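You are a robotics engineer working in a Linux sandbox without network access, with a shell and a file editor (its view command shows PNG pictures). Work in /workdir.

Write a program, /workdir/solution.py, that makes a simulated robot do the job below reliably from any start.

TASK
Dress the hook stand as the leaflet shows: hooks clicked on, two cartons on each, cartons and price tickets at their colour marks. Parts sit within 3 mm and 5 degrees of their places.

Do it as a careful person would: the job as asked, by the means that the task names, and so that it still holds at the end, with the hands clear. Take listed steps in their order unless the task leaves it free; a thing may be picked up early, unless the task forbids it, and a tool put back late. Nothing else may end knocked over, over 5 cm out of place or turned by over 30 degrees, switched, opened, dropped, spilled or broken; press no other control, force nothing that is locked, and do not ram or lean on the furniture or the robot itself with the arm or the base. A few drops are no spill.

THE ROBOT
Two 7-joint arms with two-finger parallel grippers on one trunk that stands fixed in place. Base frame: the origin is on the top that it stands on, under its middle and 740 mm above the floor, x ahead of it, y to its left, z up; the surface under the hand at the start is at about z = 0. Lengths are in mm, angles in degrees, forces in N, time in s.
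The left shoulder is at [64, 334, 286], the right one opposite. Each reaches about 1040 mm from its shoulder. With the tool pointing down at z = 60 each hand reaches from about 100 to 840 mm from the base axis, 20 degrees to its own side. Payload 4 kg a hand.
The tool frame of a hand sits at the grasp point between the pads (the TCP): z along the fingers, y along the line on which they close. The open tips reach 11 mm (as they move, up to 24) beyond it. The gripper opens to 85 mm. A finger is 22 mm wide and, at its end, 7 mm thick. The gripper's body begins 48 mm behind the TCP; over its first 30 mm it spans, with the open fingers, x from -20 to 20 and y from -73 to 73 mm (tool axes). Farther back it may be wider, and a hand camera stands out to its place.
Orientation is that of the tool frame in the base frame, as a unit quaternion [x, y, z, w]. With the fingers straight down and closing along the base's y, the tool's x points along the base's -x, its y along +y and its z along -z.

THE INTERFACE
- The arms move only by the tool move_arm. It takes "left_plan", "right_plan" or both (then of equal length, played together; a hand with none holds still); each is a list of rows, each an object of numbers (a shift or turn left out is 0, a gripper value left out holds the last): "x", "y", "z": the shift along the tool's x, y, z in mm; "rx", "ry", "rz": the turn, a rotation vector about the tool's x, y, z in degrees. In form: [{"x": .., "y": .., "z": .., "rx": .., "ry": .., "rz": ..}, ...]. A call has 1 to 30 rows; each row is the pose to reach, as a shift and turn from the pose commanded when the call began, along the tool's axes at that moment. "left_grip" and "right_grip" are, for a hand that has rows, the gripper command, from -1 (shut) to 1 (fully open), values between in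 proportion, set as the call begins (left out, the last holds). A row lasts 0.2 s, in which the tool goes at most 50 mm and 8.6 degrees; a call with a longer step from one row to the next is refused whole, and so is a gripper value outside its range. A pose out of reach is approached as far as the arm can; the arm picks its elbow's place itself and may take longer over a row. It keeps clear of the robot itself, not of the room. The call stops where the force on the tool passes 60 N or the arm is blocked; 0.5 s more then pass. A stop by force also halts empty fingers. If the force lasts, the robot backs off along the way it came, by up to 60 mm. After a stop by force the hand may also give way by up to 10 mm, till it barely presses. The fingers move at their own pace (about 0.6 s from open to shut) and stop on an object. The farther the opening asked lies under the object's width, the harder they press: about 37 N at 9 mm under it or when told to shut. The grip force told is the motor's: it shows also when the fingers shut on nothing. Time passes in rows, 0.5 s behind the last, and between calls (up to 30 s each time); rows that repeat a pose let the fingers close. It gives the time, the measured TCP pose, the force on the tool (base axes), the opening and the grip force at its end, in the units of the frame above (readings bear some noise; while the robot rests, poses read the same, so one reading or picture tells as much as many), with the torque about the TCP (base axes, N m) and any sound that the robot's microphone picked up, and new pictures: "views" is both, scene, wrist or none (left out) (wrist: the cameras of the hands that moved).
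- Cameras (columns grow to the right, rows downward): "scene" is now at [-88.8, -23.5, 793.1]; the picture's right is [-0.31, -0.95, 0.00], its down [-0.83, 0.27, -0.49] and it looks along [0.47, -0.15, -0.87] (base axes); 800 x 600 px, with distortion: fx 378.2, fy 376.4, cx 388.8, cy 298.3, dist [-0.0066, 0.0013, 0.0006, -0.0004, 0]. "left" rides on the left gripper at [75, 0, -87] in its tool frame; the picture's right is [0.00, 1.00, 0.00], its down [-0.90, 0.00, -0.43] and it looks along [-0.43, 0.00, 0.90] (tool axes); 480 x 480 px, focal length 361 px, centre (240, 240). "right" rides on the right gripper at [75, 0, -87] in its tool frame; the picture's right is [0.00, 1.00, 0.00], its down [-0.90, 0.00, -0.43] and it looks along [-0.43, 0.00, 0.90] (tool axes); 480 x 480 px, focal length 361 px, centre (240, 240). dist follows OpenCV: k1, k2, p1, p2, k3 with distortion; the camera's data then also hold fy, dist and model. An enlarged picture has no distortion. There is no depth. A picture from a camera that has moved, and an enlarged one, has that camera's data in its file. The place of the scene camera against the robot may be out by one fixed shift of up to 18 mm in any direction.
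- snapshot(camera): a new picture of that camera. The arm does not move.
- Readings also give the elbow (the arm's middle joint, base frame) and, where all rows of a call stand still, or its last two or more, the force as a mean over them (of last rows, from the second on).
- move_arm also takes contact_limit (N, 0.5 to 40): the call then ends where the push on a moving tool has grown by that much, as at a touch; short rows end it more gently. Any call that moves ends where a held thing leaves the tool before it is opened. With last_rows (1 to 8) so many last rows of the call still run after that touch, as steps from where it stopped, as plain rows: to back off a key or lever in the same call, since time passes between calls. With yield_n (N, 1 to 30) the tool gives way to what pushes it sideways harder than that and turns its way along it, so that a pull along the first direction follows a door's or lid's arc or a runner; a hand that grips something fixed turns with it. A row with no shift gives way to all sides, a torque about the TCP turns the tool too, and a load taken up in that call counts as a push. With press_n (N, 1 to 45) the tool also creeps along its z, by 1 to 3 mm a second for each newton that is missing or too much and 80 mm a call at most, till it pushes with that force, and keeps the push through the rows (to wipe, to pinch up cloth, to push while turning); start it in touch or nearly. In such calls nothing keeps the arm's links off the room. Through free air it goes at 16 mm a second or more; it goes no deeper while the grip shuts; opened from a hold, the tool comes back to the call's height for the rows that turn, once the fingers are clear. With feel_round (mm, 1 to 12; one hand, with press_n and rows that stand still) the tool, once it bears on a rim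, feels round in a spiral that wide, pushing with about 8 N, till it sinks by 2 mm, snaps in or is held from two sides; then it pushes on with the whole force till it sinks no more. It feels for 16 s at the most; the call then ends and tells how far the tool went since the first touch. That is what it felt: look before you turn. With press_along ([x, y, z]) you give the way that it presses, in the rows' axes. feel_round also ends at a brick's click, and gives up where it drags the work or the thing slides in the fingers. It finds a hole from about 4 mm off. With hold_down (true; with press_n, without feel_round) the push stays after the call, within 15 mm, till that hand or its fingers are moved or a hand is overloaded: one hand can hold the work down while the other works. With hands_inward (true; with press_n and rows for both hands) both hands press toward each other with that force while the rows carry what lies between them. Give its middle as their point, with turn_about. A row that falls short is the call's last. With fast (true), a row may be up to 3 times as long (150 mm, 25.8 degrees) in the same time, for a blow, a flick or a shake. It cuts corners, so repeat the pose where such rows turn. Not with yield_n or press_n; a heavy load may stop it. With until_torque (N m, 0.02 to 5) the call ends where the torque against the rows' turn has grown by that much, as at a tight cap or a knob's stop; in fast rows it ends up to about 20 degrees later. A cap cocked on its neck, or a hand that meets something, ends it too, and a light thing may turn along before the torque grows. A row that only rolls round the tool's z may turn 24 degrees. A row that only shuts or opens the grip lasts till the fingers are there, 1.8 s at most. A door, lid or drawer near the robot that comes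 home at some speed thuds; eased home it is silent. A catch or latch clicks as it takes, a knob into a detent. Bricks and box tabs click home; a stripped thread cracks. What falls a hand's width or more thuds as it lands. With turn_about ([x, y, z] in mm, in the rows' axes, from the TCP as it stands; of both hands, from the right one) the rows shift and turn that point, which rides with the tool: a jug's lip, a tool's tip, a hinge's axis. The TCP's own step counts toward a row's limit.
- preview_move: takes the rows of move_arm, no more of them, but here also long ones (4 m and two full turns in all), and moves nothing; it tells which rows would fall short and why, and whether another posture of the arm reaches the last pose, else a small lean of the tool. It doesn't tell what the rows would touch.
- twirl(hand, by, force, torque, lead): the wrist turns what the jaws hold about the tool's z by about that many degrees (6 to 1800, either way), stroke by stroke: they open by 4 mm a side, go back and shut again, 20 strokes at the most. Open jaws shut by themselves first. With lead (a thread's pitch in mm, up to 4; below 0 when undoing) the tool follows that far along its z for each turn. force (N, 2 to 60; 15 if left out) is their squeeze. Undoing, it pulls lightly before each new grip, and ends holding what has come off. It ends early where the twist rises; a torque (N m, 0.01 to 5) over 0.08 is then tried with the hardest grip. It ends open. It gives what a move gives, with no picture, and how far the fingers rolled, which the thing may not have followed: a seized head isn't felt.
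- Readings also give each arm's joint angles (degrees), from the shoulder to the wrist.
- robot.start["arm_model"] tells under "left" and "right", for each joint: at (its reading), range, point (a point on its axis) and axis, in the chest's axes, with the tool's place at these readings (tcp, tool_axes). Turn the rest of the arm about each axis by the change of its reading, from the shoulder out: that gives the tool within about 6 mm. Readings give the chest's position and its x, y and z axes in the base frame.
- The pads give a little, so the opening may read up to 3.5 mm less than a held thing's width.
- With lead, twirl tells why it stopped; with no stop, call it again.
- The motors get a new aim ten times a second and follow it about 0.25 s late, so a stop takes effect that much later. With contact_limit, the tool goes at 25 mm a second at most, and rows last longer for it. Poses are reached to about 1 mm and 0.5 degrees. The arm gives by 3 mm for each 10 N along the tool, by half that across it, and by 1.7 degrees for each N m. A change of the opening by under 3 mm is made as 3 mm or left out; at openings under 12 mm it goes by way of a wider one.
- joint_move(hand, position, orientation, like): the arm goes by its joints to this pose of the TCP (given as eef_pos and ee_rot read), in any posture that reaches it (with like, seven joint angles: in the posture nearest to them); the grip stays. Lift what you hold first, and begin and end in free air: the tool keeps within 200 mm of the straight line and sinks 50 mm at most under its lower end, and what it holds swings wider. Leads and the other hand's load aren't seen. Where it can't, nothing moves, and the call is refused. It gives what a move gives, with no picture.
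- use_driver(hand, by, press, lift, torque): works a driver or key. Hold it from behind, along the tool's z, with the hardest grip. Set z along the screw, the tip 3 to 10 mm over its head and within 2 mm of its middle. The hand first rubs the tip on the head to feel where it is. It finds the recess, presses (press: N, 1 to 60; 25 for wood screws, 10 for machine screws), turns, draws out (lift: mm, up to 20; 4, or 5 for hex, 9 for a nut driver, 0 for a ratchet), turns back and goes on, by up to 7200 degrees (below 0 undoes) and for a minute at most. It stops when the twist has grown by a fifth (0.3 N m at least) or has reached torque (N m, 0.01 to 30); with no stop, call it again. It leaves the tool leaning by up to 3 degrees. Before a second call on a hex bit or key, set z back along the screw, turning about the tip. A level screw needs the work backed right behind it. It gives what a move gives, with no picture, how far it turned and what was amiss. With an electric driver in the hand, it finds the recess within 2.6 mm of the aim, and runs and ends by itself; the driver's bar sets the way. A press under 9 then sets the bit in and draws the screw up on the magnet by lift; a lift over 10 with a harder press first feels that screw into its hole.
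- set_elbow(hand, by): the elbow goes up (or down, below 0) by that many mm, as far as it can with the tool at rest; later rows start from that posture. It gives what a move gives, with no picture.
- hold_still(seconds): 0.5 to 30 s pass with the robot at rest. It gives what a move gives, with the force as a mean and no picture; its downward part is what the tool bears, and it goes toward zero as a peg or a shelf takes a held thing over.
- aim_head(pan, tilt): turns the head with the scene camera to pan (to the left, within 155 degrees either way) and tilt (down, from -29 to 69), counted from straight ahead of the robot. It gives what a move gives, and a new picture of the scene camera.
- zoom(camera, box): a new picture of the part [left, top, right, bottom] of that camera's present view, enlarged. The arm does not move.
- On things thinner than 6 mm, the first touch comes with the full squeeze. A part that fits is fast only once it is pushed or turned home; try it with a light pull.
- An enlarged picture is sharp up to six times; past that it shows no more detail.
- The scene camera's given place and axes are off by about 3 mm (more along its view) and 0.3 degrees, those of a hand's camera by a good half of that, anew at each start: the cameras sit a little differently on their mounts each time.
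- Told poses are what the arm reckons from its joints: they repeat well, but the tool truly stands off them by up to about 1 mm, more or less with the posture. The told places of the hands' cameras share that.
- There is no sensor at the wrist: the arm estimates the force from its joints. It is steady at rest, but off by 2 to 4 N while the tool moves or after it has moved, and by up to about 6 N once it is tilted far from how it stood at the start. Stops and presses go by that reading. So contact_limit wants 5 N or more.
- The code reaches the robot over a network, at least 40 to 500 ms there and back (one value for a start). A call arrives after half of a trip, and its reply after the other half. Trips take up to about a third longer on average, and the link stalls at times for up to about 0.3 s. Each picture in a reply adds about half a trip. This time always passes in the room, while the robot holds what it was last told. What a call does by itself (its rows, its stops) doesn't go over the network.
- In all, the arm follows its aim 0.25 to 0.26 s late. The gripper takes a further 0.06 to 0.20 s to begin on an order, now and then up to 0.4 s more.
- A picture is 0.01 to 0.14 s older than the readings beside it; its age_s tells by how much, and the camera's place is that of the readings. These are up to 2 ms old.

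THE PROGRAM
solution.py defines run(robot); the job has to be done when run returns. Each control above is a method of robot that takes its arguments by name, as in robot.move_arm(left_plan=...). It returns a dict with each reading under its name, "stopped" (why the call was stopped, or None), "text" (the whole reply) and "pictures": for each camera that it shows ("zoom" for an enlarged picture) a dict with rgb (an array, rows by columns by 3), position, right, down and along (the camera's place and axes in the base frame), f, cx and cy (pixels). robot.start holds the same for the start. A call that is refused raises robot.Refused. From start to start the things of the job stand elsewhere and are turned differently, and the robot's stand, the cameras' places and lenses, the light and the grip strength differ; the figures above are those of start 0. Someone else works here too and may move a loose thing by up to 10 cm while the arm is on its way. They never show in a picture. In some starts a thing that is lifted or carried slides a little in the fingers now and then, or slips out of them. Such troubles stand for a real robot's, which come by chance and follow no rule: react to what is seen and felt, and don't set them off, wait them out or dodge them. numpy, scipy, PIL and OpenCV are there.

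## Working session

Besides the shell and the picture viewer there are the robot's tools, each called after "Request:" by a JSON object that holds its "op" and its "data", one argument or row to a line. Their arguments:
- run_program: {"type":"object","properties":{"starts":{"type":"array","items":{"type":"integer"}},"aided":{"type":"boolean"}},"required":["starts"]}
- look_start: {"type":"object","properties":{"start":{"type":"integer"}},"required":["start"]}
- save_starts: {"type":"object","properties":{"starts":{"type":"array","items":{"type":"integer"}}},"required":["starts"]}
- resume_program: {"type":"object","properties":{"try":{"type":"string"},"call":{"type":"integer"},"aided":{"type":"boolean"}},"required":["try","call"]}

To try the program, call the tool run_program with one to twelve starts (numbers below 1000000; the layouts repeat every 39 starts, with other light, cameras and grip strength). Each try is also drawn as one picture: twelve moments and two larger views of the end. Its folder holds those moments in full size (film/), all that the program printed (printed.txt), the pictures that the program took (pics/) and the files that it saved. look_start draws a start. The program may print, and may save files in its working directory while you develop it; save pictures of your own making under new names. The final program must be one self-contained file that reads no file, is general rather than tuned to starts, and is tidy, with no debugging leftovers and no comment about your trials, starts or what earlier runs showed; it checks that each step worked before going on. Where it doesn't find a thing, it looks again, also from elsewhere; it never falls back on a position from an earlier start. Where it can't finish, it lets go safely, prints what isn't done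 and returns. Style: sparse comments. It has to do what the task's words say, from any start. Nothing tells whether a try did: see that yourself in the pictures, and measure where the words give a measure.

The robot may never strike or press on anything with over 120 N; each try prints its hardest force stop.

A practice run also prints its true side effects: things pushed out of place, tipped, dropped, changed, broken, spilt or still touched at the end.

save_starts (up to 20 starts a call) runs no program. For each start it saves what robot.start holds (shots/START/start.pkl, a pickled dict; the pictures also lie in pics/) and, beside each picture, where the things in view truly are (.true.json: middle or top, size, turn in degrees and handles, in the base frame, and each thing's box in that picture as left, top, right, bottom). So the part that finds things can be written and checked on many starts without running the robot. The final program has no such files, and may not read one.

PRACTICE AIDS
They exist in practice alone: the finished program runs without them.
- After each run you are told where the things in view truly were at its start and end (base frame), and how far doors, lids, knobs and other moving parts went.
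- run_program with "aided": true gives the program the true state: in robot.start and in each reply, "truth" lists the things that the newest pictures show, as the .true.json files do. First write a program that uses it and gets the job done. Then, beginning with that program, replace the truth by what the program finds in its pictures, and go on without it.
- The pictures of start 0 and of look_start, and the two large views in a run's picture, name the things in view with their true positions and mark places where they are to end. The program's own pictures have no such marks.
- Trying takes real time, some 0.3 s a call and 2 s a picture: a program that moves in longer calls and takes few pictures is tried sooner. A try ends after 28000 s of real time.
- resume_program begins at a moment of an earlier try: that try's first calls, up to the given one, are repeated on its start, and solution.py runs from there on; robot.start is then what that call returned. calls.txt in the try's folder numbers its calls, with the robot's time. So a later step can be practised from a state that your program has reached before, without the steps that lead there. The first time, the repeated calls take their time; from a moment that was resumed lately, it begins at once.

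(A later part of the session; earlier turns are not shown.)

Request:
{"op": "run_program", "data": {
  "starts": [38,100,101,102,103,104,105,106,107,108,109,110]
}}

```text
start 38: the program ran to its end; ended at 588 s after 298 calls; force stops 0; side effects: none; picture: runs/042_start38/film.png
truly, at the start (base frame, mm): plaster carton middle [417.0, -572.0, 49.0], turned -168.0 degrees; plaster carton middle [253.0, 147.0, 49.0], turned -151.0 degrees; plaster ticket middle [154.0, -38.0, 27.0], turned 72.0 degrees; floss carton middle [505.0, 41.0, 49.0], turned -59.0 degrees; floss carton middle [238.0, -708.0, 49.0], turned 149.0 degrees; floss ticket middle [222.0, -60.0, 27.0], turned 72.0 degrees; bud carton middle [417.0, -707.0, 49.0], turned -97.0 degrees; bud carton middle [397.0, 163.0, 49.0], turned 100.0 degrees; bud ticket middle [119.0, -27.0, 27.0], turned 72.0 degrees; hair tie carton middle [466.0, 210.0, 49.0], turned -111.0 degrees; hair tie carton middle [334.0, -572.0, 49.0], turned 57.0 degrees; hair tie ticket middle [188.0, -49.0, 27.0], turned 72.0 degrees; loop hook middle [479.0, -495.0, 11.0], turned 92.0 degrees; loop hook middle [260.0, -501.0, 11.0], turned 78.0 degrees; loop hook middle [247.0, -581.0, 11.0], turned 92.0 degrees; loop hook middle [371.0, 60.0, 11.0], turned 109.0 degrees
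truly, at the end (base frame, mm): plaster carton middle [361.0, -379.0, 119.0], turned -90.0 degrees; plaster carton middle [332.0, -379.0, 116.0], turned 89.0 degrees; plaster ticket middle [423.0, -380.0, 31.0], turned 90.0 degrees; floss carton middle [360.0, -293.0, 119.0], turned -90.0 degrees; floss carton middle [332.0, -294.0, 116.0], turned 90.0 degrees; floss ticket middle [423.0, -293.0, 31.0], turned -89.0 degrees; bud carton middle [332.0, -208.0, 116.0], turned 90.0 degrees; bud carton middle [360.0, -207.0, 119.0], turned 90.0 degrees; bud ticket middle [423.0, -206.0, 31.0], turned 90.0 degrees; hair tie carton middle [332.0, -121.0, 116.0], turned 90.0 degrees; hair tie carton middle [360.0, -121.0, 119.0], turned 90.0 degrees; hair tie ticket middle [423.0, -122.0, 31.0], turned -91.0 degrees; loop hook middle [344.0, -207.0, 165.0], turned 89.0 degrees; loop hook middle [344.0, -293.0, 165.0], turned 90.0 degrees; loop hook middle [344.0, -122.0, 165.0], turned 89.0 degrees; loop hook middle [344.0, -379.0, 165.0], turned 90.0 degrees
The stand is dressed.

start 100: the program ran to its end; ended at 534 s after 292 calls; force stops 0; side effects: none; picture: runs/042_start100/film.png
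truly, at the start (base frame, mm): plaster carton middle [500.0, -627.0, 49.0], turned -40.0 degrees; plaster carton middle [290.0, 289.0, 49.0], turned 138.0 degrees; plaster ticket middle [127.0, 10.0, 27.0], turned 67.0 degrees; floss carton middle [470.0, 123.0, 49.0], turned 151.0 degrees; floss carton middle [353.0, -763.0, 49.0], turned 0.0 degrees; floss ticket middle [193.0, -18.0, 27.0], turned 67.0 degrees; bud carton middle [481.0, -751.0, 49.0], turned 10.0 degrees; bud carton middle [272.0, 72.0, 49.0], turned -16.0 degrees; bud ticket middle [94.0, 24.0, 27.0], turned 67.0 degrees; hair tie carton middle [366.0, 160.0, 49.0], turned 66.0 degrees; hair tie carton middle [383.0, -556.0, 49.0], turned 168.0 degrees; hair tie ticket middle [160.0, -4.0, 27.0], turned 67.0 degrees; loop hook middle [480.0, -506.0, 11.0], turned 91.0 degrees; loop hook middle [249.0, -523.0, 11.0], turned 77.0 degrees; loop hook middle [291.0, -638.0, 11.0], turned 87.0 degrees; loop hook middle [415.0, 53.0, 11.0], turned 78.0 degrees
truly, at the end (base frame, mm): plaster carton middle [360.0, -379.0, 119.0], turned -90.0 degrees; plaster carton middle [332.0, -379.0, 116.0], turned -90.0 degrees; plaster ticket middle [423.0, -379.0, 31.0], turned 90.0 degrees; floss carton middle [361.0, -293.0, 119.0], turned -90.0 degrees; floss carton middle [333.0, -293.0, 117.0], turned -90.0 degrees; floss ticket middle [423.0, -292.0, 31.0], turned -91.0 degrees; bud carton middle [332.0, -207.0, 117.0], turned -90.0 degrees; bud carton middle [360.0, -207.0, 119.0], turned -89.0 degrees; bud ticket middle [423.0, -207.0, 31.0], turned 91.0 degrees; hair tie carton middle [333.0, -121.0, 117.0], turned -90.0 degrees; hair tie carton middle [360.0, -121.0, 119.0], turned 90.0 degrees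; hair tie ticket middle [423.0, -122.0, 31.0], turned 90.0 degrees; loop hook middle [344.0, -294.0, 165.0], turned 89.0 degrees; loop hook middle [344.0, -122.0, 165.0], turned 89.0 degrees; loop hook middle [344.0, -207.0, 165.0], turned 89.0 degrees; loop hook middle [344.0, -379.0, 165.0], turned 90.0 degrees
The stand is dressed.

start 101: the program ran to its end; ended at 806 s after 376 calls; force stops 0; side effects: none; picture: runs/042_start101/film.png
truly, at the start (base frame, mm): plaster carton middle [423.0, -656.0, 49.0], turned 88.0 degrees; plaster carton middle [295.0, 210.0, 49.0], turned 54.0 degrees; plaster ticket middle [132.0, -9.0, 27.0], turned 55.0 degrees; floss carton middle [445.0, 34.0, 49.0], turned 129.0 degrees; floss carton middle [354.0, -781.0, 49.0], turned 176.0 degrees; floss ticket middle [191.0, -50.0, 27.0], turned 55.0 degrees; bud carton middle [477.0, -766.0, 49.0], turned -40.0 degrees; bud carton middle [201.0, 113.0, 49.0], turned 103.0 degrees; bud ticket middle [102.0, 11.0, 27.0], turned 55.0 degrees; hair tie carton middle [443.0, 220.0, 49.0], turned -119.0 degrees; hair tie carton middle [379.0, -556.0, 49.0], turned 81.0 degrees; hair tie ticket middle [161.0, -30.0, 27.0], turned 55.0 degrees; loop hook middle [475.0, -489.0, 11.0], turned 109.0 degrees; loop hook middle [239.0, -505.0, 11.0], turned 84.0 degrees; loop hook middle [237.0, -594.0, 11.0], turned 122.0 degrees; loop hook middle [344.0, -15.0, 11.0], turned 104.0 degrees
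truly, at the end (base frame, mm): plaster carton middle [333.0, -379.0, 117.0], turned 90.0 degrees; plaster carton middle [361.0, -379.0, 119.0], turned -90.0 degrees; plaster ticket middle [423.0, -379.0, 31.0], turned 89.0 degrees; floss carton middle [360.0, -294.0, 119.0], turned 90.0 degrees; floss carton middle [332.0, -293.0, 116.0], turned 89.0 degrees; floss ticket middle [423.0, -293.0, 31.0], turned 90.0 degrees; bud carton middle [332.0, -207.0, 116.0], turned -90.0 degrees; bud carton middle [361.0, -207.0, 119.0], turned 90.0 degrees; bud ticket middle [423.0, -207.0, 31.0], turned 90.0 degrees; hair tie carton middle [361.0, -121.0, 119.0], turned 90.0 degrees; hair tie carton middle [332.0, -121.0, 116.0], turned 90.0 degrees; hair tie ticket middle [423.0, -121.0, 31.0], turned 91.0 degrees; loop hook middle [344.0, -294.0, 165.0], turned 89.0 degrees; loop hook middle [344.0, -122.0, 165.0], turned 89.0 degrees; loop hook middle [344.0, -379.0, 165.0], turned 90.0 degrees; loop hook middle [344.0, -207.0, 165.0], turned 90.0 degrees
The stand is dressed.

start 102: the program ran to its end; ended at 654 s after 362 calls; force stops 0; side effects: none; picture: runs/042_start102/film.png
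truly, at the start (base frame, mm): plaster carton middle [483.0, -638.0, 49.0], turned 68.0 degrees; plaster carton middle [308.0, 161.0, 49.0], turned 126.0 degrees; plaster ticket middle [142.0, -38.0, 27.0], turned 79.0 degrees; floss carton middle [499.0, -17.0, 49.0], turned -36.0 degrees; floss carton middle [253.0, -748.0, 49.0], turned 14.0 degrees; floss ticket middle [213.0, -52.0, 27.0], turned 79.0 degrees; bud carton middle [377.0, -687.0, 49.0], turned 152.0 degrees; bud carton middle [379.0, 69.0, 49.0], turned 70.0 degrees; bud ticket middle [107.0, -31.0, 27.0], turned 79.0 degrees; hair tie carton middle [424.0, 164.0, 49.0], turned -115.0 degrees; hair tie ticket middle [178.0, -45.0, 27.0], turned 79.0 degrees; loop hook middle [490.0, -546.0, 11.0], turned 87.0 degrees; loop hook middle [338.0, -504.0, 11.0], turned 62.0 degrees; loop hook middle [249.0, -577.0, 11.0], turned 97.0 degrees; loop hook middle [363.0, -14.0, 11.0], turned 105.0 degrees; hook stand middle [355.0, -250.0, 90.0], turned 90.0 degrees
truly, at the end (base frame, mm): plaster carton middle [332.0, -379.0, 116.0], turned 90.0 degrees; plaster carton middle [361.0, -378.0, 119.0], turned 90.0 degrees; plaster ticket middle [423.0, -380.0, 31.0], turned 90.0 degrees; floss carton middle [332.0, -293.0, 116.0], turned -90.0 degrees; floss carton middle [361.0, -292.0, 119.0], turned 90.0 degrees; floss ticket middle [423.0, -293.0, 31.0], turned -91.0 degrees; bud carton middle [333.0, -206.0, 117.0], turned 90.0 degrees; bud carton middle [361.0, -207.0, 119.0], turned 90.0 degrees; bud ticket middle [423.0, -207.0, 31.0], turned 89.0 degrees; hair tie carton middle [361.0, -121.0, 119.0], turned -90.0 degrees; hair tie carton middle [333.0, -121.0, 117.0], turned -90.0 degrees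; hair tie ticket middle [423.0, -121.0, 31.0], turned -91.0 degrees; loop hook middle [344.0, -121.0, 165.0], turned 90.0 degrees; loop hook middle [344.0, -293.0, 165.0], turned 90.0 degrees; loop hook middle [344.0, -207.0, 165.0], turned 90.0 degrees; loop hook middle [344.0, -378.0, 165.0], turned 91.0 degrees
The stand is dressed.

start 103: the program ran to its end; ended at 562 s after 290 calls; force stops 0; side effects: none; picture: runs/042_start103/film.png
truly, at the start (base frame, mm): plaster carton middle [463.0, -596.0, 49.0], turned -77.0 degrees; plaster carton middle [244.0, 260.0, 49.0], turned 164.0 degrees; plaster ticket middle [120.0, -74.0, 27.0], turned 102.0 degrees; floss carton middle [461.0, 51.0, 49.0], turned -176.0 degrees; floss ticket middle [190.0, -58.0, 27.0], turned 102.0 degrees; bud carton middle [472.0, -696.0, 49.0], turned 99.0 degrees; bud carton middle [313.0, 149.0, 49.0], turned -86.0 degrees; bud ticket middle [85.0, -81.0, 27.0], turned 102.0 degrees; hair tie carton middle [507.0, 239.0, 49.0], turned 1.0 degrees; hair tie carton middle [380.0, -651.0, 49.0], turned 107.0 degrees; hair tie ticket middle [155.0, -66.0, 27.0], turned 102.0 degrees; loop hook middle [457.0, -500.0, 11.0], turned 97.0 degrees; loop hook middle [306.0, -508.0, 11.0], turned 86.0 degrees; loop hook middle [295.0, -622.0, 11.0], turned 108.0 degrees; loop hook middle [378.0, -25.0, 11.0], turned 96.0 degrees; hook stand middle [355.0, -250.0, 90.0], turned 90.0 degrees
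truly, at the end (base frame, mm): plaster carton middle [334.0, -378.0, 117.0], turned -90.0 degrees; plaster carton middle [361.0, -379.0, 119.0], turned 90.0 degrees; plaster ticket middle [423.0, -379.0, 31.0], turned 90.0 degrees; floss carton middle [361.0, -293.0, 119.0], turned 90.0 degrees; floss carton middle [333.0, -293.0, 117.0], turned 90.0 degrees; floss ticket middle [423.0, -293.0, 31.0], turned -91.0 degrees; bud carton middle [332.0, -207.0, 116.0], turned -90.0 degrees; bud carton middle [361.0, -208.0, 119.0], turned -90.0 degrees; bud ticket middle [423.0, -207.0, 31.0], turned 90.0 degrees; hair tie carton middle [361.0, -121.0, 119.0], turned 90.0 degrees; hair tie carton middle [334.0, -121.0, 117.0], turned 90.0 degrees; hair tie ticket middle [423.0, -121.0, 31.0], turned 90.0 degrees; loop hook middle [344.0, -208.0, 165.0], turned 89.0 degrees; loop hook middle [344.0, -121.0, 165.0], turned 90.0 degrees; loop hook middle [344.0, -379.0, 165.0], turned 90.0 degrees; loop hook middle [344.0, -293.0, 165.0], turned 90.0 degrees
The stand is dressed.

start 104: the program ran to its end; ended at 806 s after 445 calls; force stops 0; side effects: none; picture: runs/042_start104/film.png
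truly, at the start (base frame, mm): plaster carton middle [344.0, -404.0, 49.0], turned -152.0 degrees; plaster carton middle [198.0, 329.0, 49.0], turned -18.0 degrees; plaster ticket middle [-30.0, 102.0, 27.0], turned 98.0 degrees; floss carton middle [323.0, 200.0, 49.0], turned 169.0 degrees; floss carton middle [332.0, -513.0, 49.0], turned 119.0 degrees; floss ticket middle [42.0, 112.0, 27.0], turned 98.0 degrees; bud carton middle [257.0, -494.0, 49.0], turned 144.0 degrees; bud carton middle [158.0, 167.0, 49.0], turned -91.0 degrees; bud ticket middle [-65.0, 97.0, 27.0], turned 98.0 degrees; hair tie carton middle [194.0, 409.0, 49.0], turned 88.0 degrees; hair tie carton middle [92.0, -533.0, 49.0], turned -75.0 degrees; hair tie ticket middle [6.0, 107.0, 27.0], turned 98.0 degrees; loop hook middle [247.0, -416.0, 11.0], turned 97.0 degrees; loop hook middle [228.0, -331.0, 11.0], turned 101.0 degrees; loop hook middle [316.0, 148.0, 11.0], turned 95.0 degrees
truly, at the end (base frame, mm): plaster carton middle [182.0, -229.0, 116.0], turned -90.0 degrees; plaster carton middle [211.0, -229.0, 119.0], turned -90.0 degrees; plaster ticket middle [273.0, -229.0, 31.0], turned 91.0 degrees; floss carton middle [210.0, -144.0, 119.0], turned 90.0 degrees; floss carton middle [182.0, -143.0, 116.0], turned 90.0 degrees; floss ticket middle [273.0, -142.0, 31.0], turned 91.0 degrees; bud carton middle [182.0, -57.0, 116.0], turned 90.0 degrees; bud carton middle [209.0, -57.0, 119.0], turned -90.0 degrees; bud ticket middle [273.0, -57.0, 31.0], turned 91.0 degrees; hair tie carton middle [212.0, 29.0, 119.0], turned 90.0 degrees; hair tie carton middle [181.0, 30.0, 116.0], turned -90.0 degrees; hair tie ticket middle [273.0, 29.0, 31.0], turned 91.0 degrees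; loop hook middle [194.0, -57.0, 165.0], turned 90.0 degrees; loop hook middle [194.0, -228.0, 165.0], turned 91.0 degrees; loop hook middle [194.0, 29.0, 165.0], turned 90.0 degrees; loop hook middle [194.0, -143.0, 165.0], turned 90.0 degrees
The stand is dressed.

start 105: the program ran to its end; ended at 571 s after 283 calls; force stops 0; side effects: none; picture: runs/042_start105/film.png
truly, at the start (base frame, mm): plaster carton middle [432.0, -596.0, 49.0], turned 5.0 degrees; plaster carton middle [339.0, 172.0, 49.0], turned -87.0 degrees; plaster ticket middle [180.0, -27.0, 27.0], turned 95.0 degrees; floss carton middle [417.0, 107.0, 49.0], turned 158.0 degrees; floss ticket middle [252.0, -20.0, 27.0], turned 95.0 degrees; bud carton middle [286.0, 83.0, 49.0], turned 89.0 degrees; bud ticket middle [145.0, -30.0, 27.0], turned 95.0 degrees; hair tie carton middle [296.0, 246.0, 49.0], turned 19.0 degrees; hair tie carton middle [315.0, -634.0, 49.0], turned 166.0 degrees; hair tie ticket middle [216.0, -23.0, 27.0], turned 95.0 degrees; loop hook middle [413.0, -544.0, 11.0], turned 91.0 degrees; loop hook middle [248.0, -560.0, 11.0], turned 88.0 degrees; loop hook middle [342.0, -37.0, 11.0], turned 77.0 degrees; hook stand middle [305.0, -300.0, 90.0], turned 90.0 degrees; ticket holder middle [198.0, -25.0, 8.0], turned 95.0 degrees
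truly, at the end (base frame, mm): plaster carton middle [310.0, -428.0, 119.0], turned -91.0 degrees; plaster carton middle [281.0, -430.0, 116.0], turned -90.0 degrees; plaster ticket middle [373.0, -429.0, 31.0], turned 91.0 degrees; floss carton middle [282.0, -343.0, 116.0], turned 90.0 degrees; floss carton middle [311.0, -343.0, 119.0], turned -90.0 degrees; floss ticket middle [374.0, -343.0, 31.0], turned 90.0 degrees; bud carton middle [282.0, -257.0, 116.0], turned -90.0 degrees; bud carton middle [310.0, -256.0, 119.0], turned 90.0 degrees; bud ticket middle [373.0, -257.0, 31.0], turned 90.0 degrees; hair tie carton middle [282.0, -171.0, 116.0], turned 90.0 degrees; hair tie carton middle [312.0, -171.0, 119.0], turned 91.0 degrees; hair tie ticket middle [373.0, -172.0, 31.0], turned 90.0 degrees; loop hook middle [294.0, -171.0, 165.0], turned 90.0 degrees; loop hook middle [294.0, -256.0, 165.0], turned 91.0 degrees; loop hook middle [294.0, -343.0, 165.0], turned 90.0 degrees; loop hook middle [294.0, -429.0, 165.0], turned 90.0 degrees
The stand is dressed.

start 106: the program ran to its end; ended at 500 s after 277 calls; force stops 0; side effects: none; picture: runs/042_start106/film.png
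truly, at the start (base frame, mm): plaster carton middle [413.0, -699.0, 49.0], turned -61.0 degrees; plaster carton middle [244.0, 212.0, 49.0], turned -14.0 degrees; plaster ticket middle [140.0, -9.0, 27.0], turned 79.0 degrees; floss carton middle [428.0, 55.0, 49.0], turned -122.0 degrees; floss carton middle [424.0, -778.0, 49.0], turned 168.0 degrees; floss ticket middle [211.0, -23.0, 27.0], turned 79.0 degrees; bud carton middle [303.0, 10.0, 49.0], turned 125.0 degrees; bud ticket middle [105.0, -2.0, 27.0], turned 79.0 degrees; hair tie carton middle [303.0, 122.0, 49.0], turned -95.0 degrees; hair tie carton middle [316.0, -732.0, 49.0], turned -63.0 degrees; hair tie ticket middle [176.0, -16.0, 27.0], turned 79.0 degrees; loop hook middle [412.0, -586.0, 11.0], turned 87.0 degrees; loop hook middle [227.0, -565.0, 11.0], turned 114.0 degrees; loop hook middle [364.0, -62.0, 11.0], turned 96.0 degrees; hook stand middle [305.0, -300.0, 90.0], turned 90.0 degrees
truly, at the end (base frame, mm): plaster carton middle [283.0, -429.0, 117.0], turned -90.0 degrees; plaster carton middle [310.0, -429.0, 119.0], turned -90.0 degrees; plaster ticket middle [373.0, -429.0, 31.0], turned 89.0 degrees; floss carton middle [310.0, -344.0, 119.0], turned 90.0 degrees; floss carton middle [282.0, -344.0, 116.0], turned 90.0 degrees; floss ticket middle [373.0, -343.0, 31.0], turned 89.0 degrees; bud carton middle [310.0, -258.0, 119.0], turned -90.0 degrees; bud carton middle [282.0, -257.0, 116.0], turned 90.0 degrees; bud ticket middle [373.0, -257.0, 31.0], turned 89.0 degrees; hair tie carton middle [311.0, -171.0, 119.0], turned -90.0 degrees; hair tie carton middle [282.0, -171.0, 116.0], turned -90.0 degrees; hair tie ticket middle [373.0, -171.0, 31.0], turned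 90.0 degrees; loop hook middle [294.0, -343.0, 165.0], turned 90.0 degrees; loop hook middle [294.0, -429.0, 165.0], turned 90.0 degrees; loop hook middle [294.0, -258.0, 165.0], turned 89.0 degrees; loop hook middle [294.0, -171.0, 165.0], turned 89.0 degrees
The stand is dressed.

start 107: the program ran to its end; ended at 516 s after 283 calls; force stops 0; side effects: none; picture: runs/042_start107/film.png
truly, at the start (base frame, mm): plaster carton middle [391.0, -530.0, 49.0], turned -134.0 degrees; plaster carton middle [231.0, 194.0, 49.0], turned -150.0 degrees; plaster ticket middle [120.0, 83.0, 27.0], turned 112.0 degrees; floss carton middle [266.0, 278.0, 49.0], turned 56.0 degrees; floss ticket middle [187.0, 110.0, 27.0], turned 112.0 degrees; bud carton middle [327.0, 133.0, 49.0], turned 171.0 degrees; bud ticket middle [86.0, 70.0, 27.0], turned 112.0 degrees; hair tie carton middle [415.0, 199.0, 49.0], turned 33.0 degrees; hair tie carton middle [309.0, -584.0, 49.0], turned -123.0 degrees; hair tie ticket middle [153.0, 97.0, 27.0], turned 112.0 degrees; loop hook middle [382.0, -435.0, 11.0], turned 84.0 degrees; loop hook middle [235.0, -483.0, 11.0], turned 93.0 degrees; loop hook middle [204.0, -557.0, 11.0], turned 124.0 degrees; loop hook middle [322.0, 39.0, 11.0], turned 83.0 degrees; hook stand middle [255.0, -200.0, 90.0], turned 90.0 degrees
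truly, at the end (base frame, mm): plaster carton middle [232.0, -329.0, 116.0], turned -90.0 degrees; plaster carton middle [260.0, -329.0, 119.0], turned 90.0 degrees; plaster ticket middle [323.0, -328.0, 31.0], turned 90.0 degrees; floss carton middle [260.0, -243.0, 119.0], turned -90.0 degrees; floss carton middle [233.0, -243.0, 117.0], turned 90.0 degrees; floss ticket middle [323.0, -242.0, 31.0], turned 91.0 degrees; bud carton middle [233.0, -157.0, 117.0], turned -90.0 degrees; bud carton middle [261.0, -156.0, 119.0], turned 90.0 degrees; bud ticket middle [323.0, -157.0, 31.0], turned 91.0 degrees; hair tie carton middle [261.0, -70.0, 119.0], turned -90.0 degrees; hair tie carton middle [232.0, -70.0, 116.0], turned -90.0 degrees; hair tie ticket middle [323.0, -70.0, 31.0], turned 91.0 degrees; loop hook middle [244.0, -157.0, 165.0], turned 90.0 degrees; loop hook middle [244.0, -243.0, 165.0], turned 90.0 degrees; loop hook middle [244.0, -329.0, 165.0], turned 90.0 degrees; loop hook middle [244.0, -71.0, 165.0], turned 90.0 degrees
The stand is dressed.

start 108: the program ran to its end; ended at 726 s after 334 calls; force stops 0; side effects: none; picture: runs/042_start108/film.png
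truly, at the start (base frame, mm): plaster carton middle [419.0, -566.0, 49.0], turned -126.0 degrees; plaster carton middle [397.0, 260.0, 49.0], turned 30.0 degrees; plaster ticket middle [161.0, -7.0, 27.0], turned 79.0 degrees; floss carton middle [498.0, 3.0, 49.0], turned -15.0 degrees; floss carton middle [211.0, -515.0, 49.0], turned 91.0 degrees; floss ticket middle [232.0, -21.0, 27.0], turned 79.0 degrees; bud carton middle [311.0, -741.0, 49.0], turned -134.0 degrees; bud carton middle [331.0, 150.0, 49.0], turned 129.0 degrees; bud ticket middle [126.0, 0.0, 27.0], turned 79.0 degrees; hair tie carton middle [430.0, 165.0, 49.0], turned -126.0 degrees; hair tie carton middle [343.0, -595.0, 49.0], turned -155.0 degrees; hair tie ticket middle [196.0, -14.0, 27.0], turned 79.0 degrees; loop hook middle [476.0, -491.0, 11.0], turned 106.0 degrees; loop hook middle [300.0, -505.0, 11.0], turned 85.0 degrees; loop hook middle [248.0, -580.0, 11.0], turned 90.0 degrees; loop hook middle [359.0, -8.0, 11.0], turned 90.0 degrees
truly, at the end (base frame, mm): plaster carton middle [332.0, -378.0, 116.0], turned -90.0 degrees; plaster carton middle [361.0, -379.0, 119.0], turned 90.0 degrees; plaster ticket middle [423.0, -378.0, 31.0], turned 91.0 degrees; floss carton middle [361.0, -292.0, 119.0], turned -90.0 degrees; floss carton middle [333.0, -293.0, 117.0], turned 90.0 degrees; floss ticket middle [423.0, -293.0, 31.0], turned -89.0 degrees; bud carton middle [332.0, -207.0, 116.0], turned -90.0 degrees; bud carton middle [361.0, -207.0, 119.0], turned 90.0 degrees; bud ticket middle [423.0, -206.0, 31.0], turned 91.0 degrees; hair tie carton middle [362.0, -121.0, 119.0], turned 90.0 degrees; hair tie carton middle [333.0, -121.0, 117.0], turned -90.0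 degrees; hair tie ticket middle [423.0, -121.0, 31.0], turned -90.0 degrees; loop hook middle [344.0, -379.0, 165.0], turned 90.0 degrees; loop hook middle [344.0, -207.0, 165.0], turned 90.0 degrees; loop hook middle [344.0, -120.0, 165.0], turned 91.0 degrees; loop hook middle [344.0, -292.0, 165.0], turned 91.0 degrees
The stand is dressed.

start 109: the program ran to its end; ended at 740 s after 354 calls; force stops 0; side effects: none; picture: runs/042_start109/film.png
truly, at the start (base frame, mm): plaster carton middle [494.0, -606.0, 49.0], turned -74.0 degrees; plaster carton middle [256.0, 174.0, 49.0], turned 171.0 degrees; plaster ticket middle [143.0, -137.0, 27.0], turned 63.0 degrees; floss carton middle [483.0, -64.0, 49.0], turned 6.0 degrees; floss carton middle [321.0, -800.0, 49.0], turned -118.0 degrees; floss ticket middle [207.0, -170.0, 27.0], turned 63.0 degrees; bud carton middle [413.0, -758.0, 49.0], turned 152.0 degrees; bud carton middle [451.0, 18.0, 49.0], turned -172.0 degrees; bud ticket middle [111.0, -121.0, 27.0], turned 63.0 degrees; hair tie carton middle [373.0, 101.0, 49.0], turned 87.0 degrees; hair tie carton middle [418.0, -666.0, 49.0], turned -116.0 degrees; hair tie ticket middle [175.0, -154.0, 27.0], turned 63.0 degrees; loop hook middle [475.0, -538.0, 11.0], turned 100.0 degrees; loop hook middle [339.0, -526.0, 11.0], turned 94.0 degrees; loop hook middle [286.0, -665.0, 11.0], turned 92.0 degrees; loop hook middle [321.0, 4.0, 11.0], turned 62.0 degrees
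truly, at the end (base frame, mm): plaster carton middle [332.0, -429.0, 116.0], turned -90.0 degrees; plaster carton middle [360.0, -430.0, 119.0], turned 90.0 degrees; plaster ticket middle [424.0, -429.0, 31.0], turned 90.0 degrees; floss carton middle [360.0, -343.0, 119.0], turned -90.0 degrees; floss carton middle [332.0, -342.0, 116.0], turned 90.0 degrees; floss ticket middle [423.0, -342.0, 31.0], turned 91.0 degrees; bud carton middle [333.0, -257.0, 117.0], turned 90.0 degrees; bud carton middle [360.0, -257.0, 119.0], turned 90.0 degrees; bud ticket middle [423.0, -257.0, 31.0], turned 91.0 degrees; hair tie carton middle [360.0, -171.0, 119.0], turned 90.0 degrees; hair tie carton middle [334.0, -171.0, 117.0], turned -90.0 degrees; hair tie ticket middle [423.0, -171.0, 31.0], turned -90.0 degrees; loop hook middle [344.0, -171.0, 165.0], turned 90.0 degrees; loop hook middle [344.0, -258.0, 165.0], turned 89.0 degrees; loop hook middle [344.0, -429.0, 165.0], turned 90.0 degrees; loop hook middle [344.0, -342.0, 165.0], turned 91.0 degrees
The stand is dressed.

start 110: the program ran to its end; ended at 543 s after 288 calls; force stops 0; side effects: none; picture: runs/042_start110/film.png
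truly, at the start (base frame, mm): plaster carton middle [482.0, -622.0, 49.0], turned 113.0 degrees; plaster carton middle [359.0, 232.0, 49.0], turned -120.0 degrees; plaster ticket middle [255.0, 7.0, 27.0], turned 83.0 degrees; floss carton middle [432.0, 86.0, 49.0], turned 21.0 degrees; floss ticket middle [327.0, -2.0, 27.0], turned 83.0 degrees; bud carton middle [414.0, -798.0, 49.0], turned 122.0 degrees; bud carton middle [292.0, 149.0, 49.0], turned 106.0 degrees; bud ticket middle [220.0, 11.0, 27.0], turned 83.0 degrees; hair tie carton middle [425.0, 168.0, 49.0], turned 77.0 degrees; hair tie carton middle [411.0, -668.0, 49.0], turned -137.0 degrees; hair tie ticket middle [291.0, 3.0, 27.0], turned 83.0 degrees; loop hook middle [477.0, -526.0, 11.0], turned 70.0 degrees; loop hook middle [299.0, -502.0, 11.0], turned 68.0 degrees; loop hook middle [203.0, -586.0, 11.0], turned 73.0 degrees; loop hook middle [414.0, 6.0, 11.0], turned 81.0 degrees; hook stand middle [355.0, -250.0, 90.0], turned 90.0 degrees
truly, at the end (base frame, mm): plaster carton middle [332.0, -379.0, 116.0], turned 90.0 degrees; plaster carton middle [361.0, -379.0, 119.0], turned 90.0 degrees; plaster ticket middle [423.0, -378.0, 31.0], turned -89.0 degrees; floss carton middle [360.0, -293.0, 119.0], turned -90.0 degrees; floss carton middle [331.0, -292.0, 116.0], turned -90.0 degrees; floss ticket middle [423.0, -293.0, 31.0], turned 90.0 degrees; bud carton middle [332.0, -207.0, 116.0], turned 90.0 degrees; bud carton middle [361.0, -207.0, 119.0], turned 90.0 degrees; bud ticket middle [423.0, -208.0, 31.0], turned 90.0 degrees; hair tie carton middle [360.0, -121.0, 119.0], turned -91.0 degrees; hair tie carton middle [331.0, -121.0, 116.0], turned -90.0 degrees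; hair tie ticket middle [423.0, -121.0, 31.0], turned -90.0 degrees; loop hook middle [344.0, -293.0, 165.0], turned 89.0 degrees; loop hook middle [344.0, -121.0, 165.0], turned 90.0 degrees; loop hook middle [344.0, -379.0, 165.0], turned 91.0 degrees; loop hook middle [344.0, -207.0, 165.0], turned 90.0 degrees
The stand is dressed.
```

```bash
cd /workdir && ls runs/042_start101; ls runs/042_start101/film | head -20; head -5 runs/042_start101/calls.txt | cut -c1-200; for d in runs/042_start*; do echo "$d left:$(grep -c 'left the tool' $d/calls.txt) thud:$(grep -c thud $d/calls.txt) snap:$(grep -c snap $d/calls.txt) pop:$(grep -c pop $d/calls.txt)"; done; python3 - <<'EOF'
from PIL import Image, ImageDraw
import glob
ds=sorted(glob.glob('/workdir/runs/042_start*'))
M=Image.new('RGB',(4*400,3*400))
for i,d in enumerate(ds):
    ps=sorted(p for p in glob.glob(d+'/pics/*.png') if 'scene' not in p)
    im=Image.open(ps[-1]).convert('RGB').rotate(180).resize((400,400))
    ImageDraw.Draw(im).text((5,5),d[-8:],fill=(255,255,0))
    M.paste(im,(i%4*400,i//4*400))
M.save('/tmp/ends.png')
EOF
```

```text
calls.txt
film
film.png
pics
printed.txt
solution.py
00_0s.png
01_35s.png
02_76s.png
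03_100s.png
04_148s.png
05_189s.png
06_269s.png
07_332s.png
08_465s.png
09_580s.png
10_758s.png
11_806s.png
1 12.8 s joint_move
2 13.1 s preview_move
3 17.1 s move_arm
4 17.6 s preview_move
5 20.4 s move_arm
runs/042_start100 left:0 thud:0 snap:0 pop:0
runs/042_start101 left:0 thud:0 snap:0 pop:0
runs/042_start102 left:0 thud:0 snap:0 pop:0
runs/042_start103 left:0 thud:0 snap:0 pop:0
runs/042_start104 left:0 thud:0 snap:0 pop:0
runs/042_start105 left:0 thud:0 snap:0 pop:0
runs/042_start106 left:0 thud:0 snap:0 pop:0
runs/042_start107 left:0 thud:0 snap:0 pop:0
runs/042_start108 left:0 thud:0 snap:0 pop:0
runs/042_start109 left:0 thud:0 snap:0 pop:0
runs/042_start110 left:0 thud:0 snap:0 pop:0
runs/042_start38 left:0 thud:0 snap:0 pop:0
```

View /tmp/ends.png

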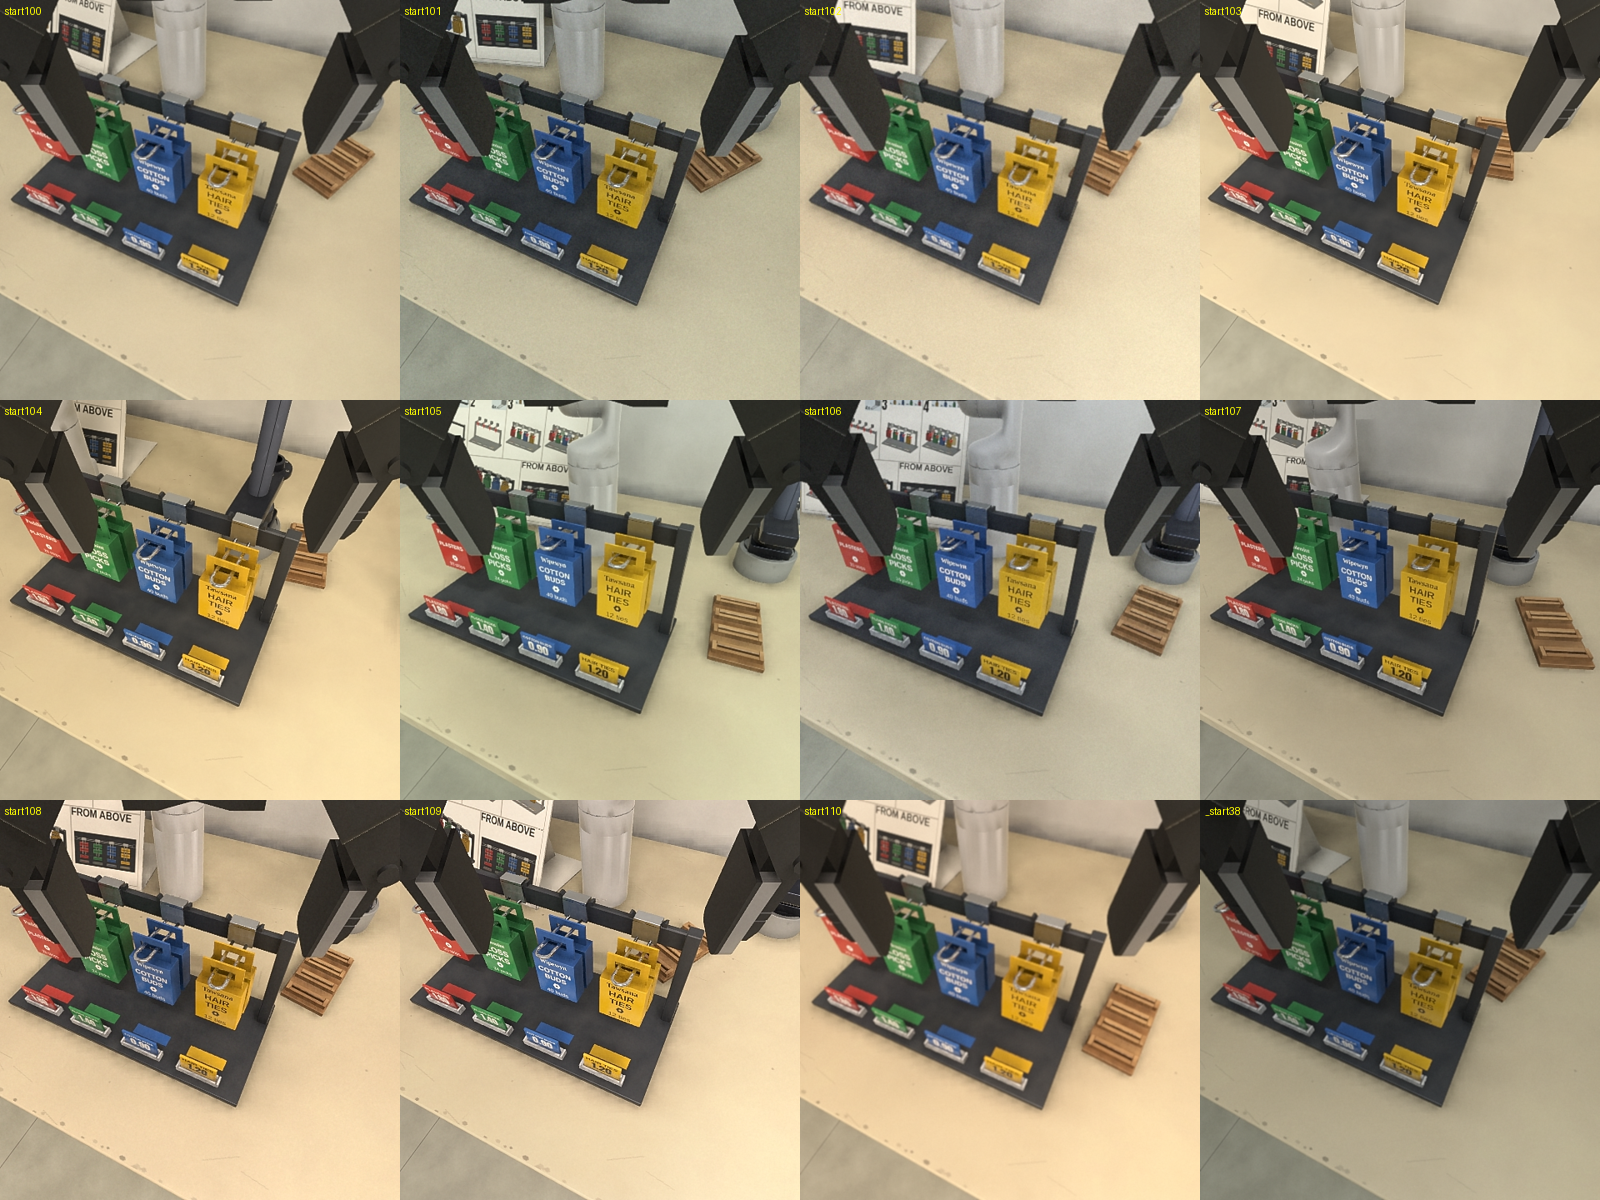

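```bash
cd /workdir && for d in runs/042_start*; do echo "$d: $(grep hold_still $d/calls.txt | awk '{printf "%s(%ss) ",$1,$2}')"; done; ls runs/042_start102/pics | sed -n '1,12p'; ls runs/042_start102/pics | wc -l; cat runs/042_start102/pics/$(ls runs/042_start102/pics | grep json | sed -n 10p) | head -c 600; for s in 75 76 78 79 80 81 82 83 84 85 86 87; do echo -n "$s:$(grep -c '] dropped' runs/040_start$s/trace.txt) "; done; for s in 88 89 90 91 92 93 94 95 96 97 98 99; do echo -n "$s:$(grep -c '] dropped' runs/041_start$s/trace.txt) "; done
```

```text
runs/042_start100: 
runs/042_start101: 48(104.0s) 166(360.0s) 233(503.6s) 304(655.1s) 363(783.4s) 
runs/042_start102: 124(226.1s) 178(321.1s) 209(375.6s) 305(555.9s) 
runs/042_start103: 
runs/042_start104: 103(178.8s) 
runs/042_start105: 
runs/042_start106: 
runs/042_start107: 
runs/042_start108: 
runs/042_start109: 54(125.5s) 153(336.2s) 156(342.7s) 294(626.7s) 
runs/042_start110: 
runs/042_start38: 
000_left.json
000_left.png
000_right.json
000_right.png
000_scene.json
000_scene.png
004_right.json
004_right.png
006_right.json
006_right.png
009_right.json
009_right.png
276
{"position": [329.7, 204.6, 344.4], "right": [0.8655, -0.5009, -0.0037], "down": [-0.4935, -0.8538, 0.1658], "along": [-0.0862, -0.1416, -0.9862], "f": 361.4, "cx": 240.0, "cy": 240.0, "age_s": 0.034}75:0 76:3 78:0 79:0 80:0 81:1 82:0 83:0 84:0 85:1 86:0 87:1 88:0 89:0 90:0 91:0 92:0 93:0 94:0 95:0 96:0 97:0 98:3 99:1 
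```

```bash
cd /workdir && md5sum solution.py && wc -l solution.py && ls runs | tail -15 && ls runs/042_start101 && head -20 runs/042_start101/calls.txt && for s in 101 102 104 109; do echo "== $s"; cat runs/042_start$s/printed.txt | tail -20; done
```

```text
cef56c907df4915648d3e721b0d57608  solution.py
2504 solution.py
041_start97
041_start98
041_start99
042_start100
042_start101
042_start102
042_start103
042_start104
042_start105
042_start106
042_start107
042_start108
042_start109
042_start110
042_start38
calls.txt
film
film.png
pics
printed.txt
solution.py
1 12.8 s joint_move
2 13.1 s preview_move
3 17.1 s move_arm
4 17.6 s preview_move
5 20.4 s move_arm
6 20.9 s preview_move
7 23.8 s move_arm
8 27.3 s preview_move
9 29.9 s move_arm
10 32.1 s preview_move
11 34.5 s move_arm
12 36.0 s preview_move
13 38.2 s move_arm
14 39.2 s preview_move
15 41.7 s move_arm
16 42.0 s preview_move
17 44.0 s move_arm
18 44.3 s preview_move
19 46.7 s move_arm
20 48.5 s preview_move
== 101
The stand is dressed.
== 102
The stand is dressed.
== 104
The stand is dressed.
== 109
The stand is dressed.
```

```bash
cd /workdir && grep -n "hold_still" solution.py && for s in 101 102 104 109; do echo "== $s"; grep -n -B3 -A4 "hold_still" runs/042_start$s/calls.txt | cut -c1-220; done
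```

```text
920:        self.call("hold_still", seconds=1.0)
== 101
45-45 99.6 s move_arm
46-46 100.1 s preview_move
47-47 102.1 s move_arm
48:48 104.0 s hold_still
49-49 104.5 s preview_move
50-50 106.9 s move_arm
51-51 108.3 s preview_move
52-52 109.9 s move_arm
--
163-163 350.9 s move_arm
164-164 353.2 s move_arm
165-165 358.0 s move_arm
166:166 360.0 s hold_still
167-167 361.8 s move_arm
168-168 364.4 s move_arm
169-169 364.7 s preview_move
170-170 365.9 s move_arm
--
230-230 495.7 s move_arm
231-231 498.0 s move_arm
232-232 501.6 s move_arm
233:233 503.6 s hold_still
234-234 505.2 s move_arm
235-235 507.6 s move_arm
236-236 507.9 s preview_move
237-237 509.1 s move_arm
--
301-301 650.5 s move_arm
302-302 650.8 s preview_move
303-303 653.0 s move_arm
304:304 655.1 s hold_still
305-305 655.6 s preview_move
306-306 658.5 s move_arm
307-307 659.3 s preview_move
308-308 661.1 s move_arm
--
360-360 776.1 s preview_move
361-361 778.7 s move_arm
362-362 781.4 s move_arm
363:363 783.4 s hold_still
364-364 786.6 s move_arm
365-365 787.0 s preview_move
366-366 788.2 s move_arm
367-367 790.9 s move_arm
== 102
121-121 219.2 s preview_move
122-122 222.3 s move_arm
123-123 224.4 s move_arm
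124:124 226.1 s hold_still
125-125 228.5 s move_arm
126-126 228.6 s preview_move
127-127 229.6 s move_arm
128-128 231.6 s move_arm
--
175-175 313.9 s preview_move
176-176 317.3 s move_arm
177-177 319.4 s move_arm
178:178 321.1 s hold_still
179-179 323.5 s move_arm
180-180 323.6 s preview_move
181-181 324.6 s move_arm
182-182 326.6 s move_arm
--
206-206 372.3 s move_arm
207-207 372.5 s preview_move
208-208 374.0 s move_arm
209:209 375.6 s hold_still
210-210 376.0 s preview_move
211-211 378.2 s move_arm
212-212 378.6 s preview_move
213-213 380.2 s move_arm
--
302-302 552.5 s move_arm
303-303 553.6 s move_arm
304-304 554.3 s move_arm
305:305 555.9 s hold_still
306-306 557.9 s move_arm
307-307 558.0 s preview_move
308-308 559.8 s move_arm
309-309 559.9 s preview_move
== 104
100-100 174.2 s move_arm
101-101 175.4 s move_arm
102-102 177.1 s move_arm
103:103 178.8 s hold_still
104-104 179.7 s move_arm
105-105 180.1 s preview_move
106-106 182.1 s move_arm
107-107 182.2 s preview_move
== 109
51-51 121.4 s move_arm
52-52 122.8 s move_arm
53-53 123.5 s move_arm
54:54 125.5 s hold_still
55-55 127.9 s move_arm
56-56 128.7 s preview_move
57-57 132.1 s move_arm
58-58 133.1 s preview_move
--
150-150 327.4 s move_arm
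151-151 329.7 s move_arm
152-152 334.2 s move_arm
153:153 336.2 s hold_still
154-154 338.2 s move_arm
155-155 340.9 s move_arm
156:156 342.7 s hold_still
157-157 343.1 s preview_move
158-158 345.7 s move_arm
159-159 347.3 s set_elbow
160-160 349.8 s move_arm
--
291-291 621.5 s move_arm
292-292 622.9 s move_arm
293-293 624.7 s move_arm
294:294 626.7 s hold_still
295-295 627.1 s preview_move
296-296 629.3 s move_arm
297-297 631.9 s move_arm
298-298 633.4 s move_arm
```

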